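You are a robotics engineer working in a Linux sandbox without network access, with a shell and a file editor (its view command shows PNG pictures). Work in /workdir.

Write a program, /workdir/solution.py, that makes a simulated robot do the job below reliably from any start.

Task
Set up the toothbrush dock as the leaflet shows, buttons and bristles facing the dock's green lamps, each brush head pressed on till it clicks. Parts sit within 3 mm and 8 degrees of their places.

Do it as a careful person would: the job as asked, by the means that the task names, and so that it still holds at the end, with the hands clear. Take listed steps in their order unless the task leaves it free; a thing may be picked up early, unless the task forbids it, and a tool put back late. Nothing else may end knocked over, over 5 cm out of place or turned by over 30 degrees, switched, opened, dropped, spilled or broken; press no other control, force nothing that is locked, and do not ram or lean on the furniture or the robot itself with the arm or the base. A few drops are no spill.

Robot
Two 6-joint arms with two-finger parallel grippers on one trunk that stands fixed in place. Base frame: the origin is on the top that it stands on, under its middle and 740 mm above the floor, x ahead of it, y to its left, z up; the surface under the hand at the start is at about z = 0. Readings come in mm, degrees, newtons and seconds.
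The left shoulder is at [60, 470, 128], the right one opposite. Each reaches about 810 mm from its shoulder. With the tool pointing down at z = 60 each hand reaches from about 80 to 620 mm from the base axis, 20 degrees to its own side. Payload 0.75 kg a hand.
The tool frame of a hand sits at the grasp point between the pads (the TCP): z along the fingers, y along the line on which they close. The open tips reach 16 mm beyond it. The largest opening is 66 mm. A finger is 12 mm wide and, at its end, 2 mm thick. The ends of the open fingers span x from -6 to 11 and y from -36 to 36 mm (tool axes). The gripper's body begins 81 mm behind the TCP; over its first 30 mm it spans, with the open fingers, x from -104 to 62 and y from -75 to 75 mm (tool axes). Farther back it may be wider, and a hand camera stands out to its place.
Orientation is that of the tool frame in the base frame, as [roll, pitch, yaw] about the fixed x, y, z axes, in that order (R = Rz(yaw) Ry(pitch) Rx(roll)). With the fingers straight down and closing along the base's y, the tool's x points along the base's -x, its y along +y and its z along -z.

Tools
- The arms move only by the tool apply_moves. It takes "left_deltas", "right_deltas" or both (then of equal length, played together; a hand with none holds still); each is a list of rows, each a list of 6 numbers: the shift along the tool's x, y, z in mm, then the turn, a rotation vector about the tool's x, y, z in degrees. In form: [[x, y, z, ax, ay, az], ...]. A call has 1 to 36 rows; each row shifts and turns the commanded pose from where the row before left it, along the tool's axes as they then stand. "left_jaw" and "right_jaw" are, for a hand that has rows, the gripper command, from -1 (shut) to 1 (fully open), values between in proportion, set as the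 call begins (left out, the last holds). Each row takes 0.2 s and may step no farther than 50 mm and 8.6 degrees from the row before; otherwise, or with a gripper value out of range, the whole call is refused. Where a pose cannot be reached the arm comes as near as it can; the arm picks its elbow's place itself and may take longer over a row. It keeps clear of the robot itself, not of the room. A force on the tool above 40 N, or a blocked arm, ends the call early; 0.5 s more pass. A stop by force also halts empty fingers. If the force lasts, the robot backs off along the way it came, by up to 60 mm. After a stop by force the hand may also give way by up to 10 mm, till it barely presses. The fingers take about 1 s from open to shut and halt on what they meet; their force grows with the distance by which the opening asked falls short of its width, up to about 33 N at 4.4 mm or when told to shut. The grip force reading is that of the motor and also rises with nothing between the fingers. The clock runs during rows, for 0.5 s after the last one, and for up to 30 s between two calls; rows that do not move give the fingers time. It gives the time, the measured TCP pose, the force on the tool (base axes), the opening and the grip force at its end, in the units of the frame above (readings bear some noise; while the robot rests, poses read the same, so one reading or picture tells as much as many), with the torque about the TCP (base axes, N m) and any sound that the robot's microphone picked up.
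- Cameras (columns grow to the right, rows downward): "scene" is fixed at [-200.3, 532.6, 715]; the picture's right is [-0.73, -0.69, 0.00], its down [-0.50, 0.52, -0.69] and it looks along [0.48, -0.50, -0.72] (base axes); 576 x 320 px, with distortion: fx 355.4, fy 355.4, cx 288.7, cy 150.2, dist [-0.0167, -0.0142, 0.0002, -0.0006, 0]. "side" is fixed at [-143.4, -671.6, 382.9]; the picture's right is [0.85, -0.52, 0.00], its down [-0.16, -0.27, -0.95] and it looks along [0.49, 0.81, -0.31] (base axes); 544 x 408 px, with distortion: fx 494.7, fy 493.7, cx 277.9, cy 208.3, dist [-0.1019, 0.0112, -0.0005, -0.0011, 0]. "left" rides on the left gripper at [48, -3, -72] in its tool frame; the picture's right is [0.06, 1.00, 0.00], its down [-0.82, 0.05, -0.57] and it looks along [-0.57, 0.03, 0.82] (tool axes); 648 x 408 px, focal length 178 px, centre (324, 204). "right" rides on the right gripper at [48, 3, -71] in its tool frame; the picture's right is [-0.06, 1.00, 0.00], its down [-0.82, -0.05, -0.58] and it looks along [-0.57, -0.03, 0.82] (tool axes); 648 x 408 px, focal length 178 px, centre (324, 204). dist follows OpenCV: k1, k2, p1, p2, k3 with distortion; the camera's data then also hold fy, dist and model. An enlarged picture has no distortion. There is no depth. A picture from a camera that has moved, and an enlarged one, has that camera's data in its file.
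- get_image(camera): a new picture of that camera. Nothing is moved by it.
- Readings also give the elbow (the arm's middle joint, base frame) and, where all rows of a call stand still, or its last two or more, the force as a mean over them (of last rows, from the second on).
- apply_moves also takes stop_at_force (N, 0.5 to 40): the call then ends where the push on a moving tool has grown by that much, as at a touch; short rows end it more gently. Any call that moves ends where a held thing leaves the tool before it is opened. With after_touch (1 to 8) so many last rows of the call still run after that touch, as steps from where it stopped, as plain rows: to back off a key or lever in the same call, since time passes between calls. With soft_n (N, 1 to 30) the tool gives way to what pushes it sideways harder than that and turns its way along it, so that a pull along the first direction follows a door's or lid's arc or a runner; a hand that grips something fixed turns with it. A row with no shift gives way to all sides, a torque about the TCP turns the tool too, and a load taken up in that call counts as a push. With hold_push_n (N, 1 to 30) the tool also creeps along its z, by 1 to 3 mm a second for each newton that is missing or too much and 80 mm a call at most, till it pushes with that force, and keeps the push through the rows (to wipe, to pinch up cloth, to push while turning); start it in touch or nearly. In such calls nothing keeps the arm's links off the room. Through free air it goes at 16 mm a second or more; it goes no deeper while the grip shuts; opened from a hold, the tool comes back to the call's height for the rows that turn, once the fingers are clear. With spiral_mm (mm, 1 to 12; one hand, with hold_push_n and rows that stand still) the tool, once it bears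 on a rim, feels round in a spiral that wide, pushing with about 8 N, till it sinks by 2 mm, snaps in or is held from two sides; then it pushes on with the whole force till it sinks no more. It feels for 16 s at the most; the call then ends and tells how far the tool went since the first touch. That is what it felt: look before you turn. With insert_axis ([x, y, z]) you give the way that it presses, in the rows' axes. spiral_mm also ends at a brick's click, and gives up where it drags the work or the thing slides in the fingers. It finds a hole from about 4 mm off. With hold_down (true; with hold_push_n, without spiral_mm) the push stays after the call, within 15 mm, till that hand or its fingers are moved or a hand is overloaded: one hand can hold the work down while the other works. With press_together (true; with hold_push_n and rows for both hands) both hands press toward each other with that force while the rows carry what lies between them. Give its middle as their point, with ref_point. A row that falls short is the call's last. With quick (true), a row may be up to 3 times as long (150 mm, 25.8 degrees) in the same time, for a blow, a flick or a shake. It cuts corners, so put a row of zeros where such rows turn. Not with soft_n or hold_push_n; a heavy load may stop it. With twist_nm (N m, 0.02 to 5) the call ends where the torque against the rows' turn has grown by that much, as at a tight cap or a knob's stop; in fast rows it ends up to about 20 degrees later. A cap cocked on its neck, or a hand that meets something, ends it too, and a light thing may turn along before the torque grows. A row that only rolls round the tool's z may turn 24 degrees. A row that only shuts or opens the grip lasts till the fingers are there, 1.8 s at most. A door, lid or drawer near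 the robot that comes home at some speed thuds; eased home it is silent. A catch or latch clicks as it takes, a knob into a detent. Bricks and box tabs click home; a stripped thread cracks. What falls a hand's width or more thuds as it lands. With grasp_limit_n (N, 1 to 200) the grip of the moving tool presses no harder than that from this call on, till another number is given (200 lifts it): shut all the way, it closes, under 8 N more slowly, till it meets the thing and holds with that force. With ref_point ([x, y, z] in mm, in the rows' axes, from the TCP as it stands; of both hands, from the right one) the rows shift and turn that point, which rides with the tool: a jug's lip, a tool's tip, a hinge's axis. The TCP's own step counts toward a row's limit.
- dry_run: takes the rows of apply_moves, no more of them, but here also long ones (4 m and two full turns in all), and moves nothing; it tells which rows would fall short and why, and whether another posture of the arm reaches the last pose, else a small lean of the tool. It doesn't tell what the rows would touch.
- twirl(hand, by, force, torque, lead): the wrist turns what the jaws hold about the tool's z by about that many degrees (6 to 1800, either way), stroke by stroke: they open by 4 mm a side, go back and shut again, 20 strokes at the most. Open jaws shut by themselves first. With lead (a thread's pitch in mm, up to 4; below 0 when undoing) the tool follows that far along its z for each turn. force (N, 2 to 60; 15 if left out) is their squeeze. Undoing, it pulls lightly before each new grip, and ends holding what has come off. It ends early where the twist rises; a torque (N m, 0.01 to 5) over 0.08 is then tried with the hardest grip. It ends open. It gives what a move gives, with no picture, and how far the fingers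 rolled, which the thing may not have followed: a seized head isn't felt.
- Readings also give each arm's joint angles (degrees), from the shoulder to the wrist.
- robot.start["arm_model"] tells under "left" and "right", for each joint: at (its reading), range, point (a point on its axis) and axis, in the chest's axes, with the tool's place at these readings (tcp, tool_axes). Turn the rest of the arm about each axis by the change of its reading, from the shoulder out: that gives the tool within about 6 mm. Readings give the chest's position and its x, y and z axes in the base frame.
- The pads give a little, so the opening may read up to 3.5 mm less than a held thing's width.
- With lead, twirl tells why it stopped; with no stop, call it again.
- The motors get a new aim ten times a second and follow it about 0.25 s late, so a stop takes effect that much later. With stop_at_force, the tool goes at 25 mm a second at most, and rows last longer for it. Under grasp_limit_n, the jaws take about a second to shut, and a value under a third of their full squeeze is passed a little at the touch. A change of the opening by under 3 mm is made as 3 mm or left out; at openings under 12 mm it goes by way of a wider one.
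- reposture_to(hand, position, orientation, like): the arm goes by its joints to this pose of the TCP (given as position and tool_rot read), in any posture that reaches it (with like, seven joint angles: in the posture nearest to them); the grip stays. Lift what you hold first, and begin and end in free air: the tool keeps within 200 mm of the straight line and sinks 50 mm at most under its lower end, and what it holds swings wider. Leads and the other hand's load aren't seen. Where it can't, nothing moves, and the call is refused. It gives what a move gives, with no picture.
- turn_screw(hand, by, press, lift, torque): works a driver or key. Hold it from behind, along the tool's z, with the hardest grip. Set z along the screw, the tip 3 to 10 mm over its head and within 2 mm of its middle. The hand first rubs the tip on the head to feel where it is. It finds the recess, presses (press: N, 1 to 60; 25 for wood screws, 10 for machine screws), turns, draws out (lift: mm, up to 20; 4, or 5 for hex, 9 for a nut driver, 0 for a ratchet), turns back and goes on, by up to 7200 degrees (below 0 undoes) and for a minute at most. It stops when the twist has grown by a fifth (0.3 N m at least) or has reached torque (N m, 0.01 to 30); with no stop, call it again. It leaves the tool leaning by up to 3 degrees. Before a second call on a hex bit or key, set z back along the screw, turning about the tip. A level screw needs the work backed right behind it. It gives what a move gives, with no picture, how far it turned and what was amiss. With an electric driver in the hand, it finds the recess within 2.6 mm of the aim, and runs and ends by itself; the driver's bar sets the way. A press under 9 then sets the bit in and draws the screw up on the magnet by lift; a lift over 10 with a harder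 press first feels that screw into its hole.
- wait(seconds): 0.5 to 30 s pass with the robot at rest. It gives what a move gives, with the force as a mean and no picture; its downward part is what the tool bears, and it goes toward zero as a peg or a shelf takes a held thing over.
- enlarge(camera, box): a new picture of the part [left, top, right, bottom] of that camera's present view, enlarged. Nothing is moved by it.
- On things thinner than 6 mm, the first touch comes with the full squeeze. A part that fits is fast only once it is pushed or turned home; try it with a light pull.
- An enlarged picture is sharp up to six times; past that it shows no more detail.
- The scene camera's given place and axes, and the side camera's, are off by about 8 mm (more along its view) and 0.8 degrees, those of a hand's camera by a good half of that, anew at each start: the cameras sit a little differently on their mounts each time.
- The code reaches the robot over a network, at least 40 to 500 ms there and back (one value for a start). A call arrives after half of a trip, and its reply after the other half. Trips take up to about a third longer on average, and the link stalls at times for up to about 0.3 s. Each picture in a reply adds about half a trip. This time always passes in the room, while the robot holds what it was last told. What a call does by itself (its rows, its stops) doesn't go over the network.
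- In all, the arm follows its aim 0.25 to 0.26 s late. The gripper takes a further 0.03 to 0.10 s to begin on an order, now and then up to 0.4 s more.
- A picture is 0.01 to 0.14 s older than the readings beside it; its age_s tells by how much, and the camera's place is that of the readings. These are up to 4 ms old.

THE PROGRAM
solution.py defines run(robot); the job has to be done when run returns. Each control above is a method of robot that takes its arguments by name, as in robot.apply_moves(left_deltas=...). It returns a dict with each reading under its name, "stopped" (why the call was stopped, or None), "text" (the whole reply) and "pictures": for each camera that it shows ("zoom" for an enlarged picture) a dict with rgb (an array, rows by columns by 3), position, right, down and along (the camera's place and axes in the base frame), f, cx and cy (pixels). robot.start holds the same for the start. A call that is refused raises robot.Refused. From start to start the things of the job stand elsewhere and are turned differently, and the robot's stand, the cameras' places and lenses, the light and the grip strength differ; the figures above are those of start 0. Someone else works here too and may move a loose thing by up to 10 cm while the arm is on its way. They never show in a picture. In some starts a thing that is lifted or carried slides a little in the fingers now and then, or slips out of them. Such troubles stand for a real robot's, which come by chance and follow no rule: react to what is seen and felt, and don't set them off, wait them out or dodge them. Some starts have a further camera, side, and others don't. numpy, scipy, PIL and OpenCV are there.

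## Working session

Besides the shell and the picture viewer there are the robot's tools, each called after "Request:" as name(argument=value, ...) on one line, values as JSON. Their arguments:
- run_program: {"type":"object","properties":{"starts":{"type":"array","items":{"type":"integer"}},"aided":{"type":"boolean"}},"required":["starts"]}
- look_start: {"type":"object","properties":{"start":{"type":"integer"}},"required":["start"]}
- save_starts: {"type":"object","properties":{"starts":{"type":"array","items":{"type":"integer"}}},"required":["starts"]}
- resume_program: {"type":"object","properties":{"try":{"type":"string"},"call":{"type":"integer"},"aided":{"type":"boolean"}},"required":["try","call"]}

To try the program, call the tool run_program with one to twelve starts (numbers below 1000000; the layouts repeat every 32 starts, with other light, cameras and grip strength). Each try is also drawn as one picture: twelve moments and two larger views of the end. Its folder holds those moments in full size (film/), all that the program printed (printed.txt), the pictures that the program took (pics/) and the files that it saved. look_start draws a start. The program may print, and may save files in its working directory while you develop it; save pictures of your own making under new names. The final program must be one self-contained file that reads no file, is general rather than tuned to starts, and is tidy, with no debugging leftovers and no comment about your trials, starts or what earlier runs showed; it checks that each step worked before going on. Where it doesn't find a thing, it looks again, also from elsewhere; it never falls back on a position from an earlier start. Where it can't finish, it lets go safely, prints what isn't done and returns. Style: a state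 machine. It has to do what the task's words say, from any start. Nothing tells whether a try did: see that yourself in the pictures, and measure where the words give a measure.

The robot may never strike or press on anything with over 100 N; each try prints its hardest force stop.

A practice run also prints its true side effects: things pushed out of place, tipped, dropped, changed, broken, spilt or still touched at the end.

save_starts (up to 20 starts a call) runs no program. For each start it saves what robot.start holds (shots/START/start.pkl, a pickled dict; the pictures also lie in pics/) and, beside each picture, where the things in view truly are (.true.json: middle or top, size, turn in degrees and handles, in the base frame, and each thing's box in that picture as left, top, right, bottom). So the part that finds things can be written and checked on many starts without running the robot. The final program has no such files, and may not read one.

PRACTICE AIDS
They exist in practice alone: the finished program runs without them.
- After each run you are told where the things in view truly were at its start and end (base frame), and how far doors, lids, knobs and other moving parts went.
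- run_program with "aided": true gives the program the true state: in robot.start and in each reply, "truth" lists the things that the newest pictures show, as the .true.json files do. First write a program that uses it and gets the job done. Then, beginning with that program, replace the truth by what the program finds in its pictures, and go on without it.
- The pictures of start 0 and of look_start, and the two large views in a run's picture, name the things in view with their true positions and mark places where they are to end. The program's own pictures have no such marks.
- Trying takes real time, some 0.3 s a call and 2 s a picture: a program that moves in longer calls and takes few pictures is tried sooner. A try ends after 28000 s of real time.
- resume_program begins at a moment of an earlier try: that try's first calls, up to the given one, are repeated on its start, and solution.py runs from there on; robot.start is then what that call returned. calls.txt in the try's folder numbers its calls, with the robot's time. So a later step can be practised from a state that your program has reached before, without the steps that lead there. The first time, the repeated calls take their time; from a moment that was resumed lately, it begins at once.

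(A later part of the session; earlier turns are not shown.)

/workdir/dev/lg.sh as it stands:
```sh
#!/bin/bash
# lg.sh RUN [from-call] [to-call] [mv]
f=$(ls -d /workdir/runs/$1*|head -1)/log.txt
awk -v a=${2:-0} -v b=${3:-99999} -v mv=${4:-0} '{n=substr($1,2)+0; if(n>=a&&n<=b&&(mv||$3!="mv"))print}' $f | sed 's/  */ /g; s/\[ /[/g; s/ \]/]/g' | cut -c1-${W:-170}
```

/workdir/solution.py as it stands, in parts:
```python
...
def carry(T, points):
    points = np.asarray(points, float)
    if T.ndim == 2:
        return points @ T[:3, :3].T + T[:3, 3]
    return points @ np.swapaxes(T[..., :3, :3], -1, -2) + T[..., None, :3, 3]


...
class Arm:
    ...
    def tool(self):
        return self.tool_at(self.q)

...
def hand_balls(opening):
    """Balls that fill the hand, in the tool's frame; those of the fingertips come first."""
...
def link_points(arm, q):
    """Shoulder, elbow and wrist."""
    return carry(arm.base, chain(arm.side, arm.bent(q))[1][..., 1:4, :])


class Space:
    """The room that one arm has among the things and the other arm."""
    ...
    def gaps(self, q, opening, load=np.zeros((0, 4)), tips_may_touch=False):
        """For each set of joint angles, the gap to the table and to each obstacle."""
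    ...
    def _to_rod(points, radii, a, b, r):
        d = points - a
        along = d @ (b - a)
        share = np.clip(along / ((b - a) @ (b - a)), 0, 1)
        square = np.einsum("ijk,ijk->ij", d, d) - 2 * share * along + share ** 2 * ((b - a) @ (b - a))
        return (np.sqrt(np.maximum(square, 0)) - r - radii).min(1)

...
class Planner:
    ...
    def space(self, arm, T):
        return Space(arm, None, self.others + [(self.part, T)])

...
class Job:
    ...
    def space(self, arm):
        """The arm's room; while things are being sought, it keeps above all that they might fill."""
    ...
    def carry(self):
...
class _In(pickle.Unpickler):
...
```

```bash
cd /workdir/dev; cat m4_parts.py; sed -n 1,183p m1_kin.py; grep -n "guess" ../runs/017_start0/log.txt | head -20
```

```text
from m3_edge import *  # BUILD-DROP
# ---------------------------------------------------------------- the things of the job (mm; buttons, bristles and lamps face -y)

FACING_FRONT = spin(0, 90.0)
DOCK_TOP, POST_PITCH, POST_Y, POST_TOP = 24.0, 60.0, 5.4, 42.0
TRAY_FLOOR = 4.0
SHOULDER_TOP, COLLAR_TOP, SHAFT_TOP = 140.2, 149.3, 175.0
BRUSHES = ((PINK, YELLOW), (BLACK, GREEN), (TEAL, ORANGE))   # handle and ring, from the left as the lamps face you
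COLOUR_NAMES = {PINK: "pink", BLACK: "black", TEAL: "teal", YELLOW: "yellow", GREEN: "green", ORANGE: "orange"}


def dock_shape():
    shape = Shape().box((200, 85, 22), (0, 0, DOCK_TOP - 11), WHITE, 4, 6.55)
    for k in (-1, 0, 1):
        shape.patch((15.8, 3.84), pose((k * POST_PITCH, -31, DOCK_TOP + 0.2)), LAMP, 1.5)
    return shape


def tray_shape():
    shape = Shape().box((172, 56, 16), (0, 0, 8), SLATE, 4, 1.0, solid=False).patch((166.7, 50.7), pose((0, 0, 15.55)), WHITE, 4, hollow=True)
    for k in (-1, 0, 1):
        shape.circle(5.45, TRAY_FLOOR, (0, 1), (-1, 0), SLATE, 28, marking=True, frame=pose((k * POST_PITCH, 0, 0)))
    for k in (-1, 1):
        shape.solid(box_corners((171.4, 1.9, 15.4), (0, k * 26.75, 8))).solid(box_corners((1.9, 55.4, 15.4), (k * 84.75, 0, 8)))
    shape.cover = Shape().solid(box_corners((172, 56, 16), (0, 0, 8)))
    return shape


def handle_shape(colour):
    shape = Shape().turned([(12.0, 0), (13.9, 3), (13.9, 30), (14.0, 60), (13.9, 90), (13.25, 115), (11.85, 139), (10.6, SHOULDER_TOP)], colour, 2.5, 32)
    shape.turned([(6.55, SHOULDER_TOP), (6.55, COLLAR_TOP - 1.1), (5.45, COLLAR_TOP)], WHITE, 1.7)
    shape.turned([(2.04, COLLAR_TOP), (2.04, SHAFT_TOP - 0.6), (1.44, SHAFT_TOP)], STEEL, 1.7, 12)
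    shape.box((10.55, 5, 61.5), (0, -12, 81.3), WHITE, 2, 0.8)
    return shape.circle(4.55, 15.1, (0, 1), (1, 0), BUTTON, 16, marking=True, frame=pose((0, 0, 100.3), FACING_FRONT))


def ring_shape(colour):
    shape = Shape().turned([(11.05, 0), (11.5, 0.45), (11.5, 8.55), (11.05, 9)], colour, 1.6, 56)
    shape.bore = radius, low, high = 6.92, 0.85, 8.15
    shape.circle(radius + low, 9, (0, 1), (-1, 1), colour, 40)
    return shape.circle(radius, high, (-1, 1), (-1, 0), colour, 40).circle(radius, low, (-1, 0), (-1, -1), colour, 40)


def head_shape():
    shape = Shape(plain=True).turned([(7.7, 0), (7.7, 5), (7.52, 13), (6.8, 23), (5.73, 34), (4.25, 46), (3.55, 55), (3.6, 64)], WHITE, 2)
    cup = pose((0, 0, 69.5), FACING_FRONT)
    return shape.turned([(4.4, -3.6), (6.55, -1.5), (6.55, 3.9)], WHITE, 1.3, frame=cup).turned([(6.0, 3.9), (6.0, 11.35)], WHITE, 1.3, frame=cup)


def finger_shape(width):
    """Both fingers in the tool's frame at an opening."""
    shape = Shape()
    for s in (-1, 1):
        y = s * (width / 2 - 0.08)
        front, back, outer = np.array([8.6, y, 16]), np.array([-1.4, y, 16]), np.array([8.6, y + s * 1.75, 16])
        rise_front, rise_back = np.array([0.201, s * 0.448, -1]), np.array([-0.359, s * 0.101, -1])
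        shape.line(outer + rise_front, outer + 22 * rise_front, (1, 0, -0.3), (0, s, 1), BLACK, 0.7, marking=True)
        shape.line(front - (0.7, 0, 0), back + (0.7, 0, 0), (0, -s * 0.3, -1), (0, -s, 1), BLACK, 0.4, marking=True)
        shape.line(back + rise_back, back + 40 * rise_back, (1, 0, 0), (-0.3, -s, 0), BLACK, 1.2, marking=True)
    return shape


def finger_hull(width, side):
    return np.array([(x, side * (width / 2 + y), 16 - up) for up in (0, 85)
                     for x in (-1.4 - 0.36 * up, 8.6 + 0.2 * up) for y in (0.1 * up, 1.75 + 0.45 * up)])


def finger_cover(width):
    """What the fingers hide from the hand's camera, in the tool's frame."""
    return Shape().solid(finger_hull(width, -1)).solid(finger_hull(width, 1))


def balls_along(a, b, radius, count):
    return np.column_stack([np.linspace(a, b, count), np.full(count, radius)])


def around(radius, heights, count):
    a, z = mesh(np.arange(count) * 2 * np.pi / count, heights)
    return np.column_stack([radius * np.cos(a), radius * np.sin(a), z])


def slab_probes(size, z):
    """Points on a flat thing and points just beside it."""
    x, y = mesh(np.linspace(-1, 1, 8) * (size[0] / 2 - 9), np.linspace(-1, 1, 3) * (size[1] / 2 - 9))
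    inner = np.column_stack([x, y, 0 * x + z])
    x, y = np.hstack([mesh(np.linspace(-0.85, 0.85, 7), (-1, 1)), mesh((-1, 1), np.linspace(-0.6, 0.6, 4))])
    return inner, np.column_stack([x * (size[0] / 2 + 14), y * (size[1] / 2 + 14), 0 * x + size[2] / 2])


class Thing:
    """Something on the table: how it looks, the room it takes (boxes, rods and balls) and where it is."""

    def __init__(self, name, kind, shape, stuff, size, probes, boxes=None, rods=(), balls=np.zeros((0, 4))):
        self.name, self.kind, self.shape, self.stuff, self.size = name, kind, shape, stuff, np.array(size, float)
        self.inner, self.outer = probes
        self.middle = self.size * UP / 2
        self.boxes = [(pose(self.middle), self.size / 2)] if boxes is None else boxes
        self.rods, self.balls = rods, balls
        self.T = None          # pose, while it is known
        self.was = None        # its pose before it was lost
        self.rests_on = None   # the thing that carries it, if it isn't the table
        self.mark = None       # its number in the calibration
        self.last_view = None  # the arm that last measured it, and its joint angles then
        self.holder = None     # the holder that it comes in
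        self.slots = []        # of a holder: where its parts stand

    @property
    def top(self):
        return self.size[2] + (5.0 if self.was is None else self.was[2, 3])


def make_dock():
    size = (200, 85, DOCK_TOP)
    posts = [((k * POST_PITCH, POST_Y, 20), (k * POST_PITCH, POST_Y, POST_TOP - 4.5), 4.5) for k in (-1, 0, 1)]
    return Thing("dock", "dock", dock_shape(), WHITE, size, slab_probes(size, DOCK_TOP), rods=posts)


def make_tray():
    size = (172, 56, 16)
    x, y = mesh(np.linspace(-78, 78, 9), (-20, 0, 20))
    walls = [(pose((0, k * 26.8, 8)), np.array([86, 1.2, 8])) for k in (-1, 1)] + [(pose((k * 84.8, 0, 8)), np.array([1.2, 28, 8])) for k in (-1, 1)]
    return Thing("drip tray", "tray", tray_shape(), SLATE, size, slab_probes(size, 8), walls, balls=np.column_stack([x, y, 0 * x + 8, 0 * x + 8]))


def make_handle(colour):
    probes = around(3, np.linspace(22, 130, 8), 2), np.vstack([around(26, (40, 85, 125), 6), around(4, (-22, 172), 3)])
    return Thing(COLOUR_NAMES[colour] + " handle", "handle", handle_shape(colour), colour, (28, 28, SHAFT_TOP), probes, [],
                 [((0, 0, 14), (0, 0, 128), 14), ((0, 0, 140), (0, 0, 170), 5)], balls_along((0, 0, 14), (0, 0, 130), 14, 8))


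def make_ring(colour):
    return Thing(COLOUR_NAMES[colour] + " ring", "ring", ring_shape(colour), colour, (23, 23, 9), (around(9.2, [6], 10), around(21, [4], 10)), [],
                 [((0, 0, -2), (0, 0, -1), 11.5)], np.column_stack([around(7, [4.5], 6), np.full(6, 4.5)]))


def make_head(number):
    probes = around(1, np.linspace(5, 70, 9), 2), np.vstack([around(18, (10, 35, 60), 6), around(3, (-13, 90), 3)])
    return Thing(f"brush head {number}", "head", head_shape(), WHITE, (15.4, 15.4, 76), probes, [],
                 [((0, 0, 8), (0, 0, 60), 7.5), ((0, 0, 69), (0, -5, 69), 7.5)], balls_along((0, 0, 8), (0, -2, 68), 8, 5))


def make_holder(name, size, pitch, level, peg_top=0.0):
    holder = Thing(name, "holder", Shape().box(size, (0, 0, size[2] / 2), WOOD, 4, 1.0), WOOD, size, slab_probes(size, size[2]),
                   rods=[((k * pitch, 0, 0), (k * pitch, 0, peg_top - 2), 2) for k in (-1, 0, 1) if peg_top])
    holder.slots = [pose((k * pitch, 0, level)) for k in (-1, 0, 1)]
    return holder


def make_holders():
    return make_holder("handle block", (200, 56, 24), 65, 5), make_holder("peg board", (170, 50, 12), 55, 12, 28)


def make_leaflet():
    face = pose((0, -48, 132.5), spin(0, 90 - np.degrees(np.arctan2(96, 265))))
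    shape = Shape().patch((420, 282), face, WHITE, 8).solid(np.array([(x, y, z) for x in (-210, 210) for y, z in ((-95, 0), (96, 0), (0, 264))]))
    x, y = mesh(np.linspace(-198, 198, 9), (-130, -90, -30, 40))
    inner = carry(face, np.column_stack([x, y, 0 * x]))
    x, y = np.hstack([mesh(np.linspace(-200, 200, 9), [-162]), mesh((-232, 232), (-135, -115, -95, -70))])
    boxes = [(face @ pose((0, 0, -10)), np.array([210, 141, 10])), (pose((0, 48, 132.5)), np.array([210, 48, 132.5]))]
    return Thing("leaflet", "leaflet", shape, WHITE, (420, 193, 265), (inner, carry(face, np.column_stack([x, y, 0 * x]))), boxes)


def make_pole():
    """The pole between the arms, which is part of the robot."""
    foot, knee = np.array([0.0, 0, 108]), np.array([-156.0, -5, 573])
    shape = Shape().turned([(52, 0), (52, 112)], BLACK, 200, 4).turned([(25, 0), (25, 490)], BLACK, 900, 4, pose(foot, swing(UP, knee - foot)))
    pole = Thing("pole", "pole", shape, BLACK, (330, 104, 580), (None, None), [], [((0, 0, 0), (0, 0, 66), 54), (foot, knee, 28)])
    pole.T = EYE
    return pole


import numpy as np  # BUILD-TOP
import cv2  # BUILD-TOP
from scipy.spatial.transform import Rotation  # BUILD-TOP
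# ---------------------------------------------------------------- poses

EYE = np.eye(4)
UP = np.array([0.0, 0.0, 1.0])


def unit(v):
    v = np.asarray(v, float)
    return v / np.maximum(np.linalg.norm(v, axis=-1, keepdims=True), 1e-12)


def wrap(angle):
    return (angle + 180.0) % 360.0 - 180.0


def ramp(x, lo, hi):
    return np.clip((x - lo) / (hi - lo), 0, 1)


def rot(vec):
    """Rotation matrix of a rotation vector in degrees."""
    return cv2.Rodrigues(np.radians(np.asarray(vec, float)))[0]


def spin(axis, angle):
    """Rotation matrices about the x, y or z axis (0, 1, 2) for any array of angles in degrees."""
    angle = np.radians(angle)
    i, j = (axis + 1) % 3, (axis + 2) % 3
    R = np.zeros(np.shape(angle) + (3, 3))
    R[..., axis, axis] = 1
    R[..., i, i] = R[..., j, j] = np.cos(angle)
    R[..., j, i], R[..., i, j] = np.sin(angle), -np.sin(angle)
    return R


def pose(p=(0, 0, 0), R=EYE[:3, :3]):
    T = np.zeros(np.broadcast_shapes(np.shape(p)[:-1], np.shape(R)[:-2]) + (4, 4))
    T[..., :3, :3], T[..., :3, 3], T[..., 3, 3] = R, p, 1
    return T


def upright(x, y, z, yaw):
    return pose((x, y, z), spin(2, yaw))


def inv(T):
    R = np.swapaxes(T[..., :3, :3], -1, -2)
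    return pose(-(R @ T[..., :3, 3:])[..., 0], R)


def carry(T, points):
    points = np.asarray(points, float)
    if T.ndim == 2:
        return points @ T[:3, :3].T + T[:3, 3]
    return points @ np.swapaxes(T[..., :3, :3], -1, -2) + T[..., None, :3, 3]


def shifted(T, d):
    return pose(T[..., :3, 3] + d, T[..., :3, :3])


def turned_about(T, point, R):
    return pose(point, R) @ pose(-np.asarray(point, float)) @ T


def step_of(v):
    """Pose of a shift (mm) and a rotation vector (degrees)."""
    return pose(v[:3], rot(v[3:6]))


def six(T):
    return np.concatenate([T[..., :3, 3], Rotation.from_matrix(T[..., :3, :3]).as_rotvec(degrees=True)], -1)


def yaw_of(T):
    return np.degrees(np.arctan2(T[1, 0] - T[0, 1], T[0, 0] + T[1, 1]))


def lean_of(T):
    return np.degrees(np.arccos(np.clip(T[2, 2], -1, 1)))


def swing(a, b):
    """Shortest rotation that takes direction a to direction b."""
    axis = np.cross(unit(a), unit(b))
    return rot(unit(axis) * np.degrees(np.arctan2(np.linalg.norm(axis), unit(a) @ unit(b))))


def tool_down(heading, tilt=0.0):
    """Fingers down, camera side towards `heading`; a positive tilt swings the fingers to the camera side."""
    return spin(2, heading) @ spin(0, 180.0) @ spin(1, tilt)


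def adjoint(T):
    """Carries a small step given in the axes of T into the axes of the frame that T is given in."""
    R, (x, y, z) = T[:3, :3], T[:3, 3]
    A = np.zeros((6, 6))
    A[:3, :3] = A[3:, 3:] = R
    A[:3, 3:] = np.radians(np.array([[0, -z, y], [z, 0, -x], [-y, x, 0]]) @ R)
    return A


def spread_of(*sigmas):
    return np.diag(np.square(np.array(sigmas, float)))


def moved_spread(T, cov):
    A = adjoint(T)
    return A @ cov @ A.T


def mesh(*axes):
    """All combinations of the values on each axis, one flat array an axis."""
    return [a.ravel() for a in np.meshgrid(*[np.asarray(a, float) for a in axes], indexing="ij")]


# ---------------------------------------------------------------- arm kinematics

SHOULDER = {"left": np.array([60.0, 470.0, 128.0]), "right": np.array([60.0, -470.0, 128.0])}
UPPER_ARM, ELBOW_OFFSET, FOREARM, HAND = 300.0, 59.55, 300.0, 199.7
Q_LOW = np.array([-76.0, -70.0, 14.0, -120.0, 14.0, -172.0])
Q_HIGH = np.array([76.0, 68.0, 160.0, 120.0, 124.0, 172.0])


def chain(side, q):
    """Tool pose, a point on each joint's axis, and the axes, for joint angles in degrees."""
    q = np.asarray(q, float)
    R, p = np.broadcast_to(np.eye(3), q.shape[:-1] + (3, 3)), np.broadcast_to(SHOULDER[side], q.shape[:-1] + (3,))
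    points, axes = [], []
    links = ((0, 0, 0), (ELBOW_OFFSET, 0, UPPER_ARM), (0, 0, FOREARM), (0, 0, 0), (0, 0, 0), (0, 0, HAND))
    for joint, (axis, link) in enumerate(zip((2, 1, 1, 2, 1, 2), links)):
        points.append(p)
        axes.append(R[..., axis])
        R = R @ spin(axis, q[..., joint])
        p = p + R @ np.array(link, float)
    return pose(p, R), np.stack(points, -2), np.stack(axes, -2)


def fk(side, q):
    return chain(side, q)[0]


def jacobian(side, q, point):
    """Shift (mm) and turn (degrees) of a point that rides on the tool, in base axes, per degree of each joint."""
    _, points, axes = chain(side, q)
    return np.vstack([np.radians(np.cross(axes, point - points)).T, axes.T])


def ik(side, T):
    """Joint angles with the elbow up and the wrist bent down; not a number beyond the arm's length."""
    w = T[..., :3, 3] - HAND * T[..., :3, 2] - SHOULDER[side]
    upper, span = np.hypot(UPPER_ARM, ELBOW_OFFSET), np.linalg.norm(w, axis=-1)
    span = np.where((span > 60) & (span < upper + FOREARM - 0.01), span, np.nan)
    slope = np.arctan2(np.hypot(w[..., 0], w[..., 1]), w[..., 2])
    first = slope - np.arccos((upper ** 2 + span ** 2 - FOREARM ** 2) / (2 * upper * span))
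    second = slope + np.arccos((FOREARM ** 2 + span ** 2 - upper ** 2) / (2 * FOREARM * span))
    turn, lift = np.arctan2(w[..., 1], w[..., 0]), first - np.arctan2(ELBOW_OFFSET, UPPER_ARM)
    M = spin(1, -np.degrees(second)) @ spin(2, -np.degrees(turn)) @ T[..., :3, :3]
    return np.degrees(np.stack([turn, lift, second - lift, np.arctan2(M[..., 1, 2], M[..., 0, 2]),
                                np.arccos(np.clip(M[..., 2, 2], -1, 1)), np.arctan2(M[..., 2, 1], -M[..., 2, 0])], -1))


def joint_room(q):
    """Degrees left to the nearest working limit of a joint, or till the wrist is too near the turret's axis."""
    lift, fore = np.radians(q[..., 1]), np.radians(q[..., 1] + q[..., 2])
    out = UPPER_ARM * np.sin(lift) + ELBOW_OFFSET * np.cos(lift) + FOREARM * np.sin(fore)
    return np.nan_to_num(np.minimum(np.minimum(q - Q_LOW, Q_HIGH - q).min(-1), (out - 100) / 8), nan=-90.0)


def weight_torques(side, q):
    """Rough torque (N m) of the arm's own weight about each joint."""
    T, points, axes = chain(side, q)
    torque = np.zeros(np.shape(q))
    for mass, centre, joints in ((0.8, points[..., 1:3, :].mean(-2), 2), (0.7, points[..., 2:4, :].mean(-2), 3),
                                 (0.9, T[..., :3, 3] - 115 * T[..., :3, 2], 6)):
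        lever = centre[..., None, :] - points[..., :joints, :]
        torque[..., :joints] += (np.cross(lever, -0.00981 * mass * UP) * axes[..., :joints, :]).sum(-1)
    return torque


44:[49 t94] guess leaflet 1.3 [528.44 -38.3    0.     0.     0.   -78.  ]
47:[51 t102] guess peg board 1.56 [ 280. -157.    0.    0.    0.   60.]
50:[53 t105] guess handle block 0.45 [301. 312.   0.   0.   0.  84.]
54:[56 t114] guess drip tray 0.98 [ 91. 242.   0.   0.   0. 144.]
57:[58 t118] guess black handle 0.72 [ 158. -444.    0.    0.    0.    0.]
63:[63 t128] guess black handle 0.69 [ 124.8  -550.85   14.    -89.75    7.85   -7.85]
68:[67 t132] guess black handle 0.54 [ 157.99 -416.58   14.    -20.53 -116.4   116.4 ]
73:[71 t137] guess black handle 0.48 [ 151.2  -514.85   14.    -89.75   -7.85    7.85]
78:[75 t146] guess black handle 0.22 [305.04 383.51   5.     0.     0.    84.46]
87:[82 t164] guess pink handle 0.35 [292.49 254.12   5.     0.     0.    84.46]
91:[84 t173] guess teal handle 0.65 [298.77 318.81   5.     0.     0.    84.46]
95:[86 t176] guess green ring 1.69 [ 210. -293.    0.    0.    0.    0.]
99:[89 t183] guess yellow ring 1.01 [  63. -146.    0.    0.    0.    0.]
102:[91 t188] guess orange ring 0.8 [105. -26.   0.   0.   0.   0.]
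105:[93 t191] guess brush head 1 1.76 [ 307.   -107.11   12.      0.      0.     59.93]
108:[95 t194] guess brush head 2 1.58 [ 279.44 -154.71   12.      0.      0.     59.93]
111:[97 t197] guess brush head 3 1.35 [ 251.88 -202.31   12.      0.      0.     59.93]
497:[295 t508] guess pink handle 0.23 [334.  92.   0.   0.   0.   0.]
498:[295 t508] guess pink handle 0.18 [373.99  -7.42  14.   -89.   -15.69  15.69]
499:[295 t508] guess pink handle 0.09 [ 328.01  117.42   14.    -20.53  116.4  -116.4 ]
```

```bash
cd /workdir/dev; W=200 ./lg.sh 018 58 63 1 | grep -v "resid\|errors\|settle"; sed -n 58,64p ../runs/018_start0/calls.txt | cut -c1-300; ls ../runs/018_start0/pics | sed -n 1,30p | tr '\n' ' '
```

```text
[58 t122] fit 12 drip tray l share 0.99 n 312 miss 0.33 sur 0.8 f 726 moved [1.8 4.04 -0.69 -0.19 0.03 2.31] true [89.0, 240.0, 8.0] 147 tilt=0 foot_top_z=[0.0, 16.0]
[58 t122] guess black handle 0.7 [158. -444. 0. 0. 0. 0.]
[59 t126] mv l 10 [248. 470. 299.] err [-0.2 0.43 -0.48 0.24 -0.03 0.05] F [-0. -0. -2.] w 66.0 
[60 t129] mv r 9 [188. -224. 271.] err [0.32 -0.27 -0.32 0.12 0.07 0.02] F [-2. -2. -2.] w 66.0 
[61 t129] fit 13 black handle r share 0.14 n 29 miss 0.67 sur 2.5 f 729 moved [-11.18 -3.53 1.6 0.11 1.46 -0.35] true [305.0, 386.0, 93.0] -117 tilt=0 foot_top_z=[5.0, 180.0]
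[62 t134] mv r 16 [142. -615. 289.] err [-1.99 -0.9 -0.22 -1.22 0.24 -1.05] F [1. -1. 1.] w 66.0 right hand out of reach, approached as far as the arm can: row 15 (row 15: the arm would meet the robot
[62 t134] TEXT right hand out of reach, approached as far as the arm can: row 15 (row 15: the arm would meet the robot's body; short by 10.0 mm and 1.0 degrees)
[62 t134] INTERRUPTED a pose was out of reach
[62 t134] STATE RECOVER real 56 cpu 13
[63 t135] mv r 3 [141. -613. 308.] err [-0. 0.22 -0.61 -0.03 -0.03 -0.13] F [-0. 2. -2.] w 66.0 
[63 t135] STATE SURVEY real 56 cpu 13
58 121.7 s enlarge
59 126.1 s apply_moves
60 128.8 s apply_moves
61 129.0 s enlarge
62 133.5 s apply_moves
63 134.9 s apply_moves
64 137.1 s apply_moves
000_left.json 000_left.png 000_right.json 000_right.png 000_scene.json 000_scene.png 000_side.json 000_side.png 007_left.json 007_left.png 009_zoom.json 009_zoom.png 012_zoom.json 012_zoom.png 016_right.json 016_right.png 018_zoom.json 018_zoom.png 021_zoom.json 021_zoom.png 025_left.json 025_left.png 027_left.json 027_left.png 029_left.json 029_left.png 033_right.json 033_right.png 035_right.json 035_right.png 
```

```bash
cd /workdir/dev; cat > t16.py <<'E'
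import sys, importlib.util, numpy as np
spec=importlib.util.spec_from_file_location('sol','/workdir/solution.py'); S=importlib.util.module_from_spec(spec); sys.modules['sol']=S
import os; os.chdir('/tmp'); spec.loader.exec_module(S)
import glob
def load(run,n):
    class R: start={}; Refused=Exception
    return S._In(open(glob.glob(f'/workdir/runs/{run}*')[0]+f'/st/{n}.pkl','rb'), None).load()[0]
if __name__=='__main__':
  for n in (62,84,102,124):
    job=load('018',n); a=job.arms[1]; q=a.q
    sh,el,wr=S.link_points(a,q); b=S.hand_balls(66); P=S.carry(a.tool,b[:,:3])
    g=[S.Space._to_rod(P[None,k:k+1],b[k:k+1,3],sh,el,0)[0] for k in range(len(P))]
    print(n,q.round(),sh.round(),el.round(),wr.round(),a.tool[:3,3].round(),min(g),b[np.argmin(g)], job.space(a).gaps(q[None],66)[0,:3])
E
python3 t16.py
```

```text
62 [-65. -29. 106.   6. 110. -45.] [  60. -469.  130.] [  21. -385.  421.] [ 143. -650.  488.] [ 142. -615.  289.] 176.59620317337868 [ 7.75 34.45 14.    1.25] [60. 60. 60.]
84 [-65. -29. 105.   5. 111. -45.] [  60. -469.  130.] [  20. -384.  421.] [ 143. -648.  492.] [ 141. -615.  294.] 177.37039125971762 [ 7.75 34.45 14.    1.25] [60. 60. 60.]
102 [-65. -34. 108.   6. 117. -36.] [  60. -469.  130.] [   9. -361.  411.] [ 131. -622.  496.] [ 126. -576.  299.] 154.79156498085075 [ 7.75 34.45 14.    1.25] [60. 60. 60.]
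124 [-66. -29. 105.   5. 110. -44.] [  60. -469.  130.] [  21. -386.  421.] [ 143. -651.  491.] [ 141. -618.  293.] 178.91790002257576 [ 7.75 34.45 14.    1.25] [60. 60. 60.]
```

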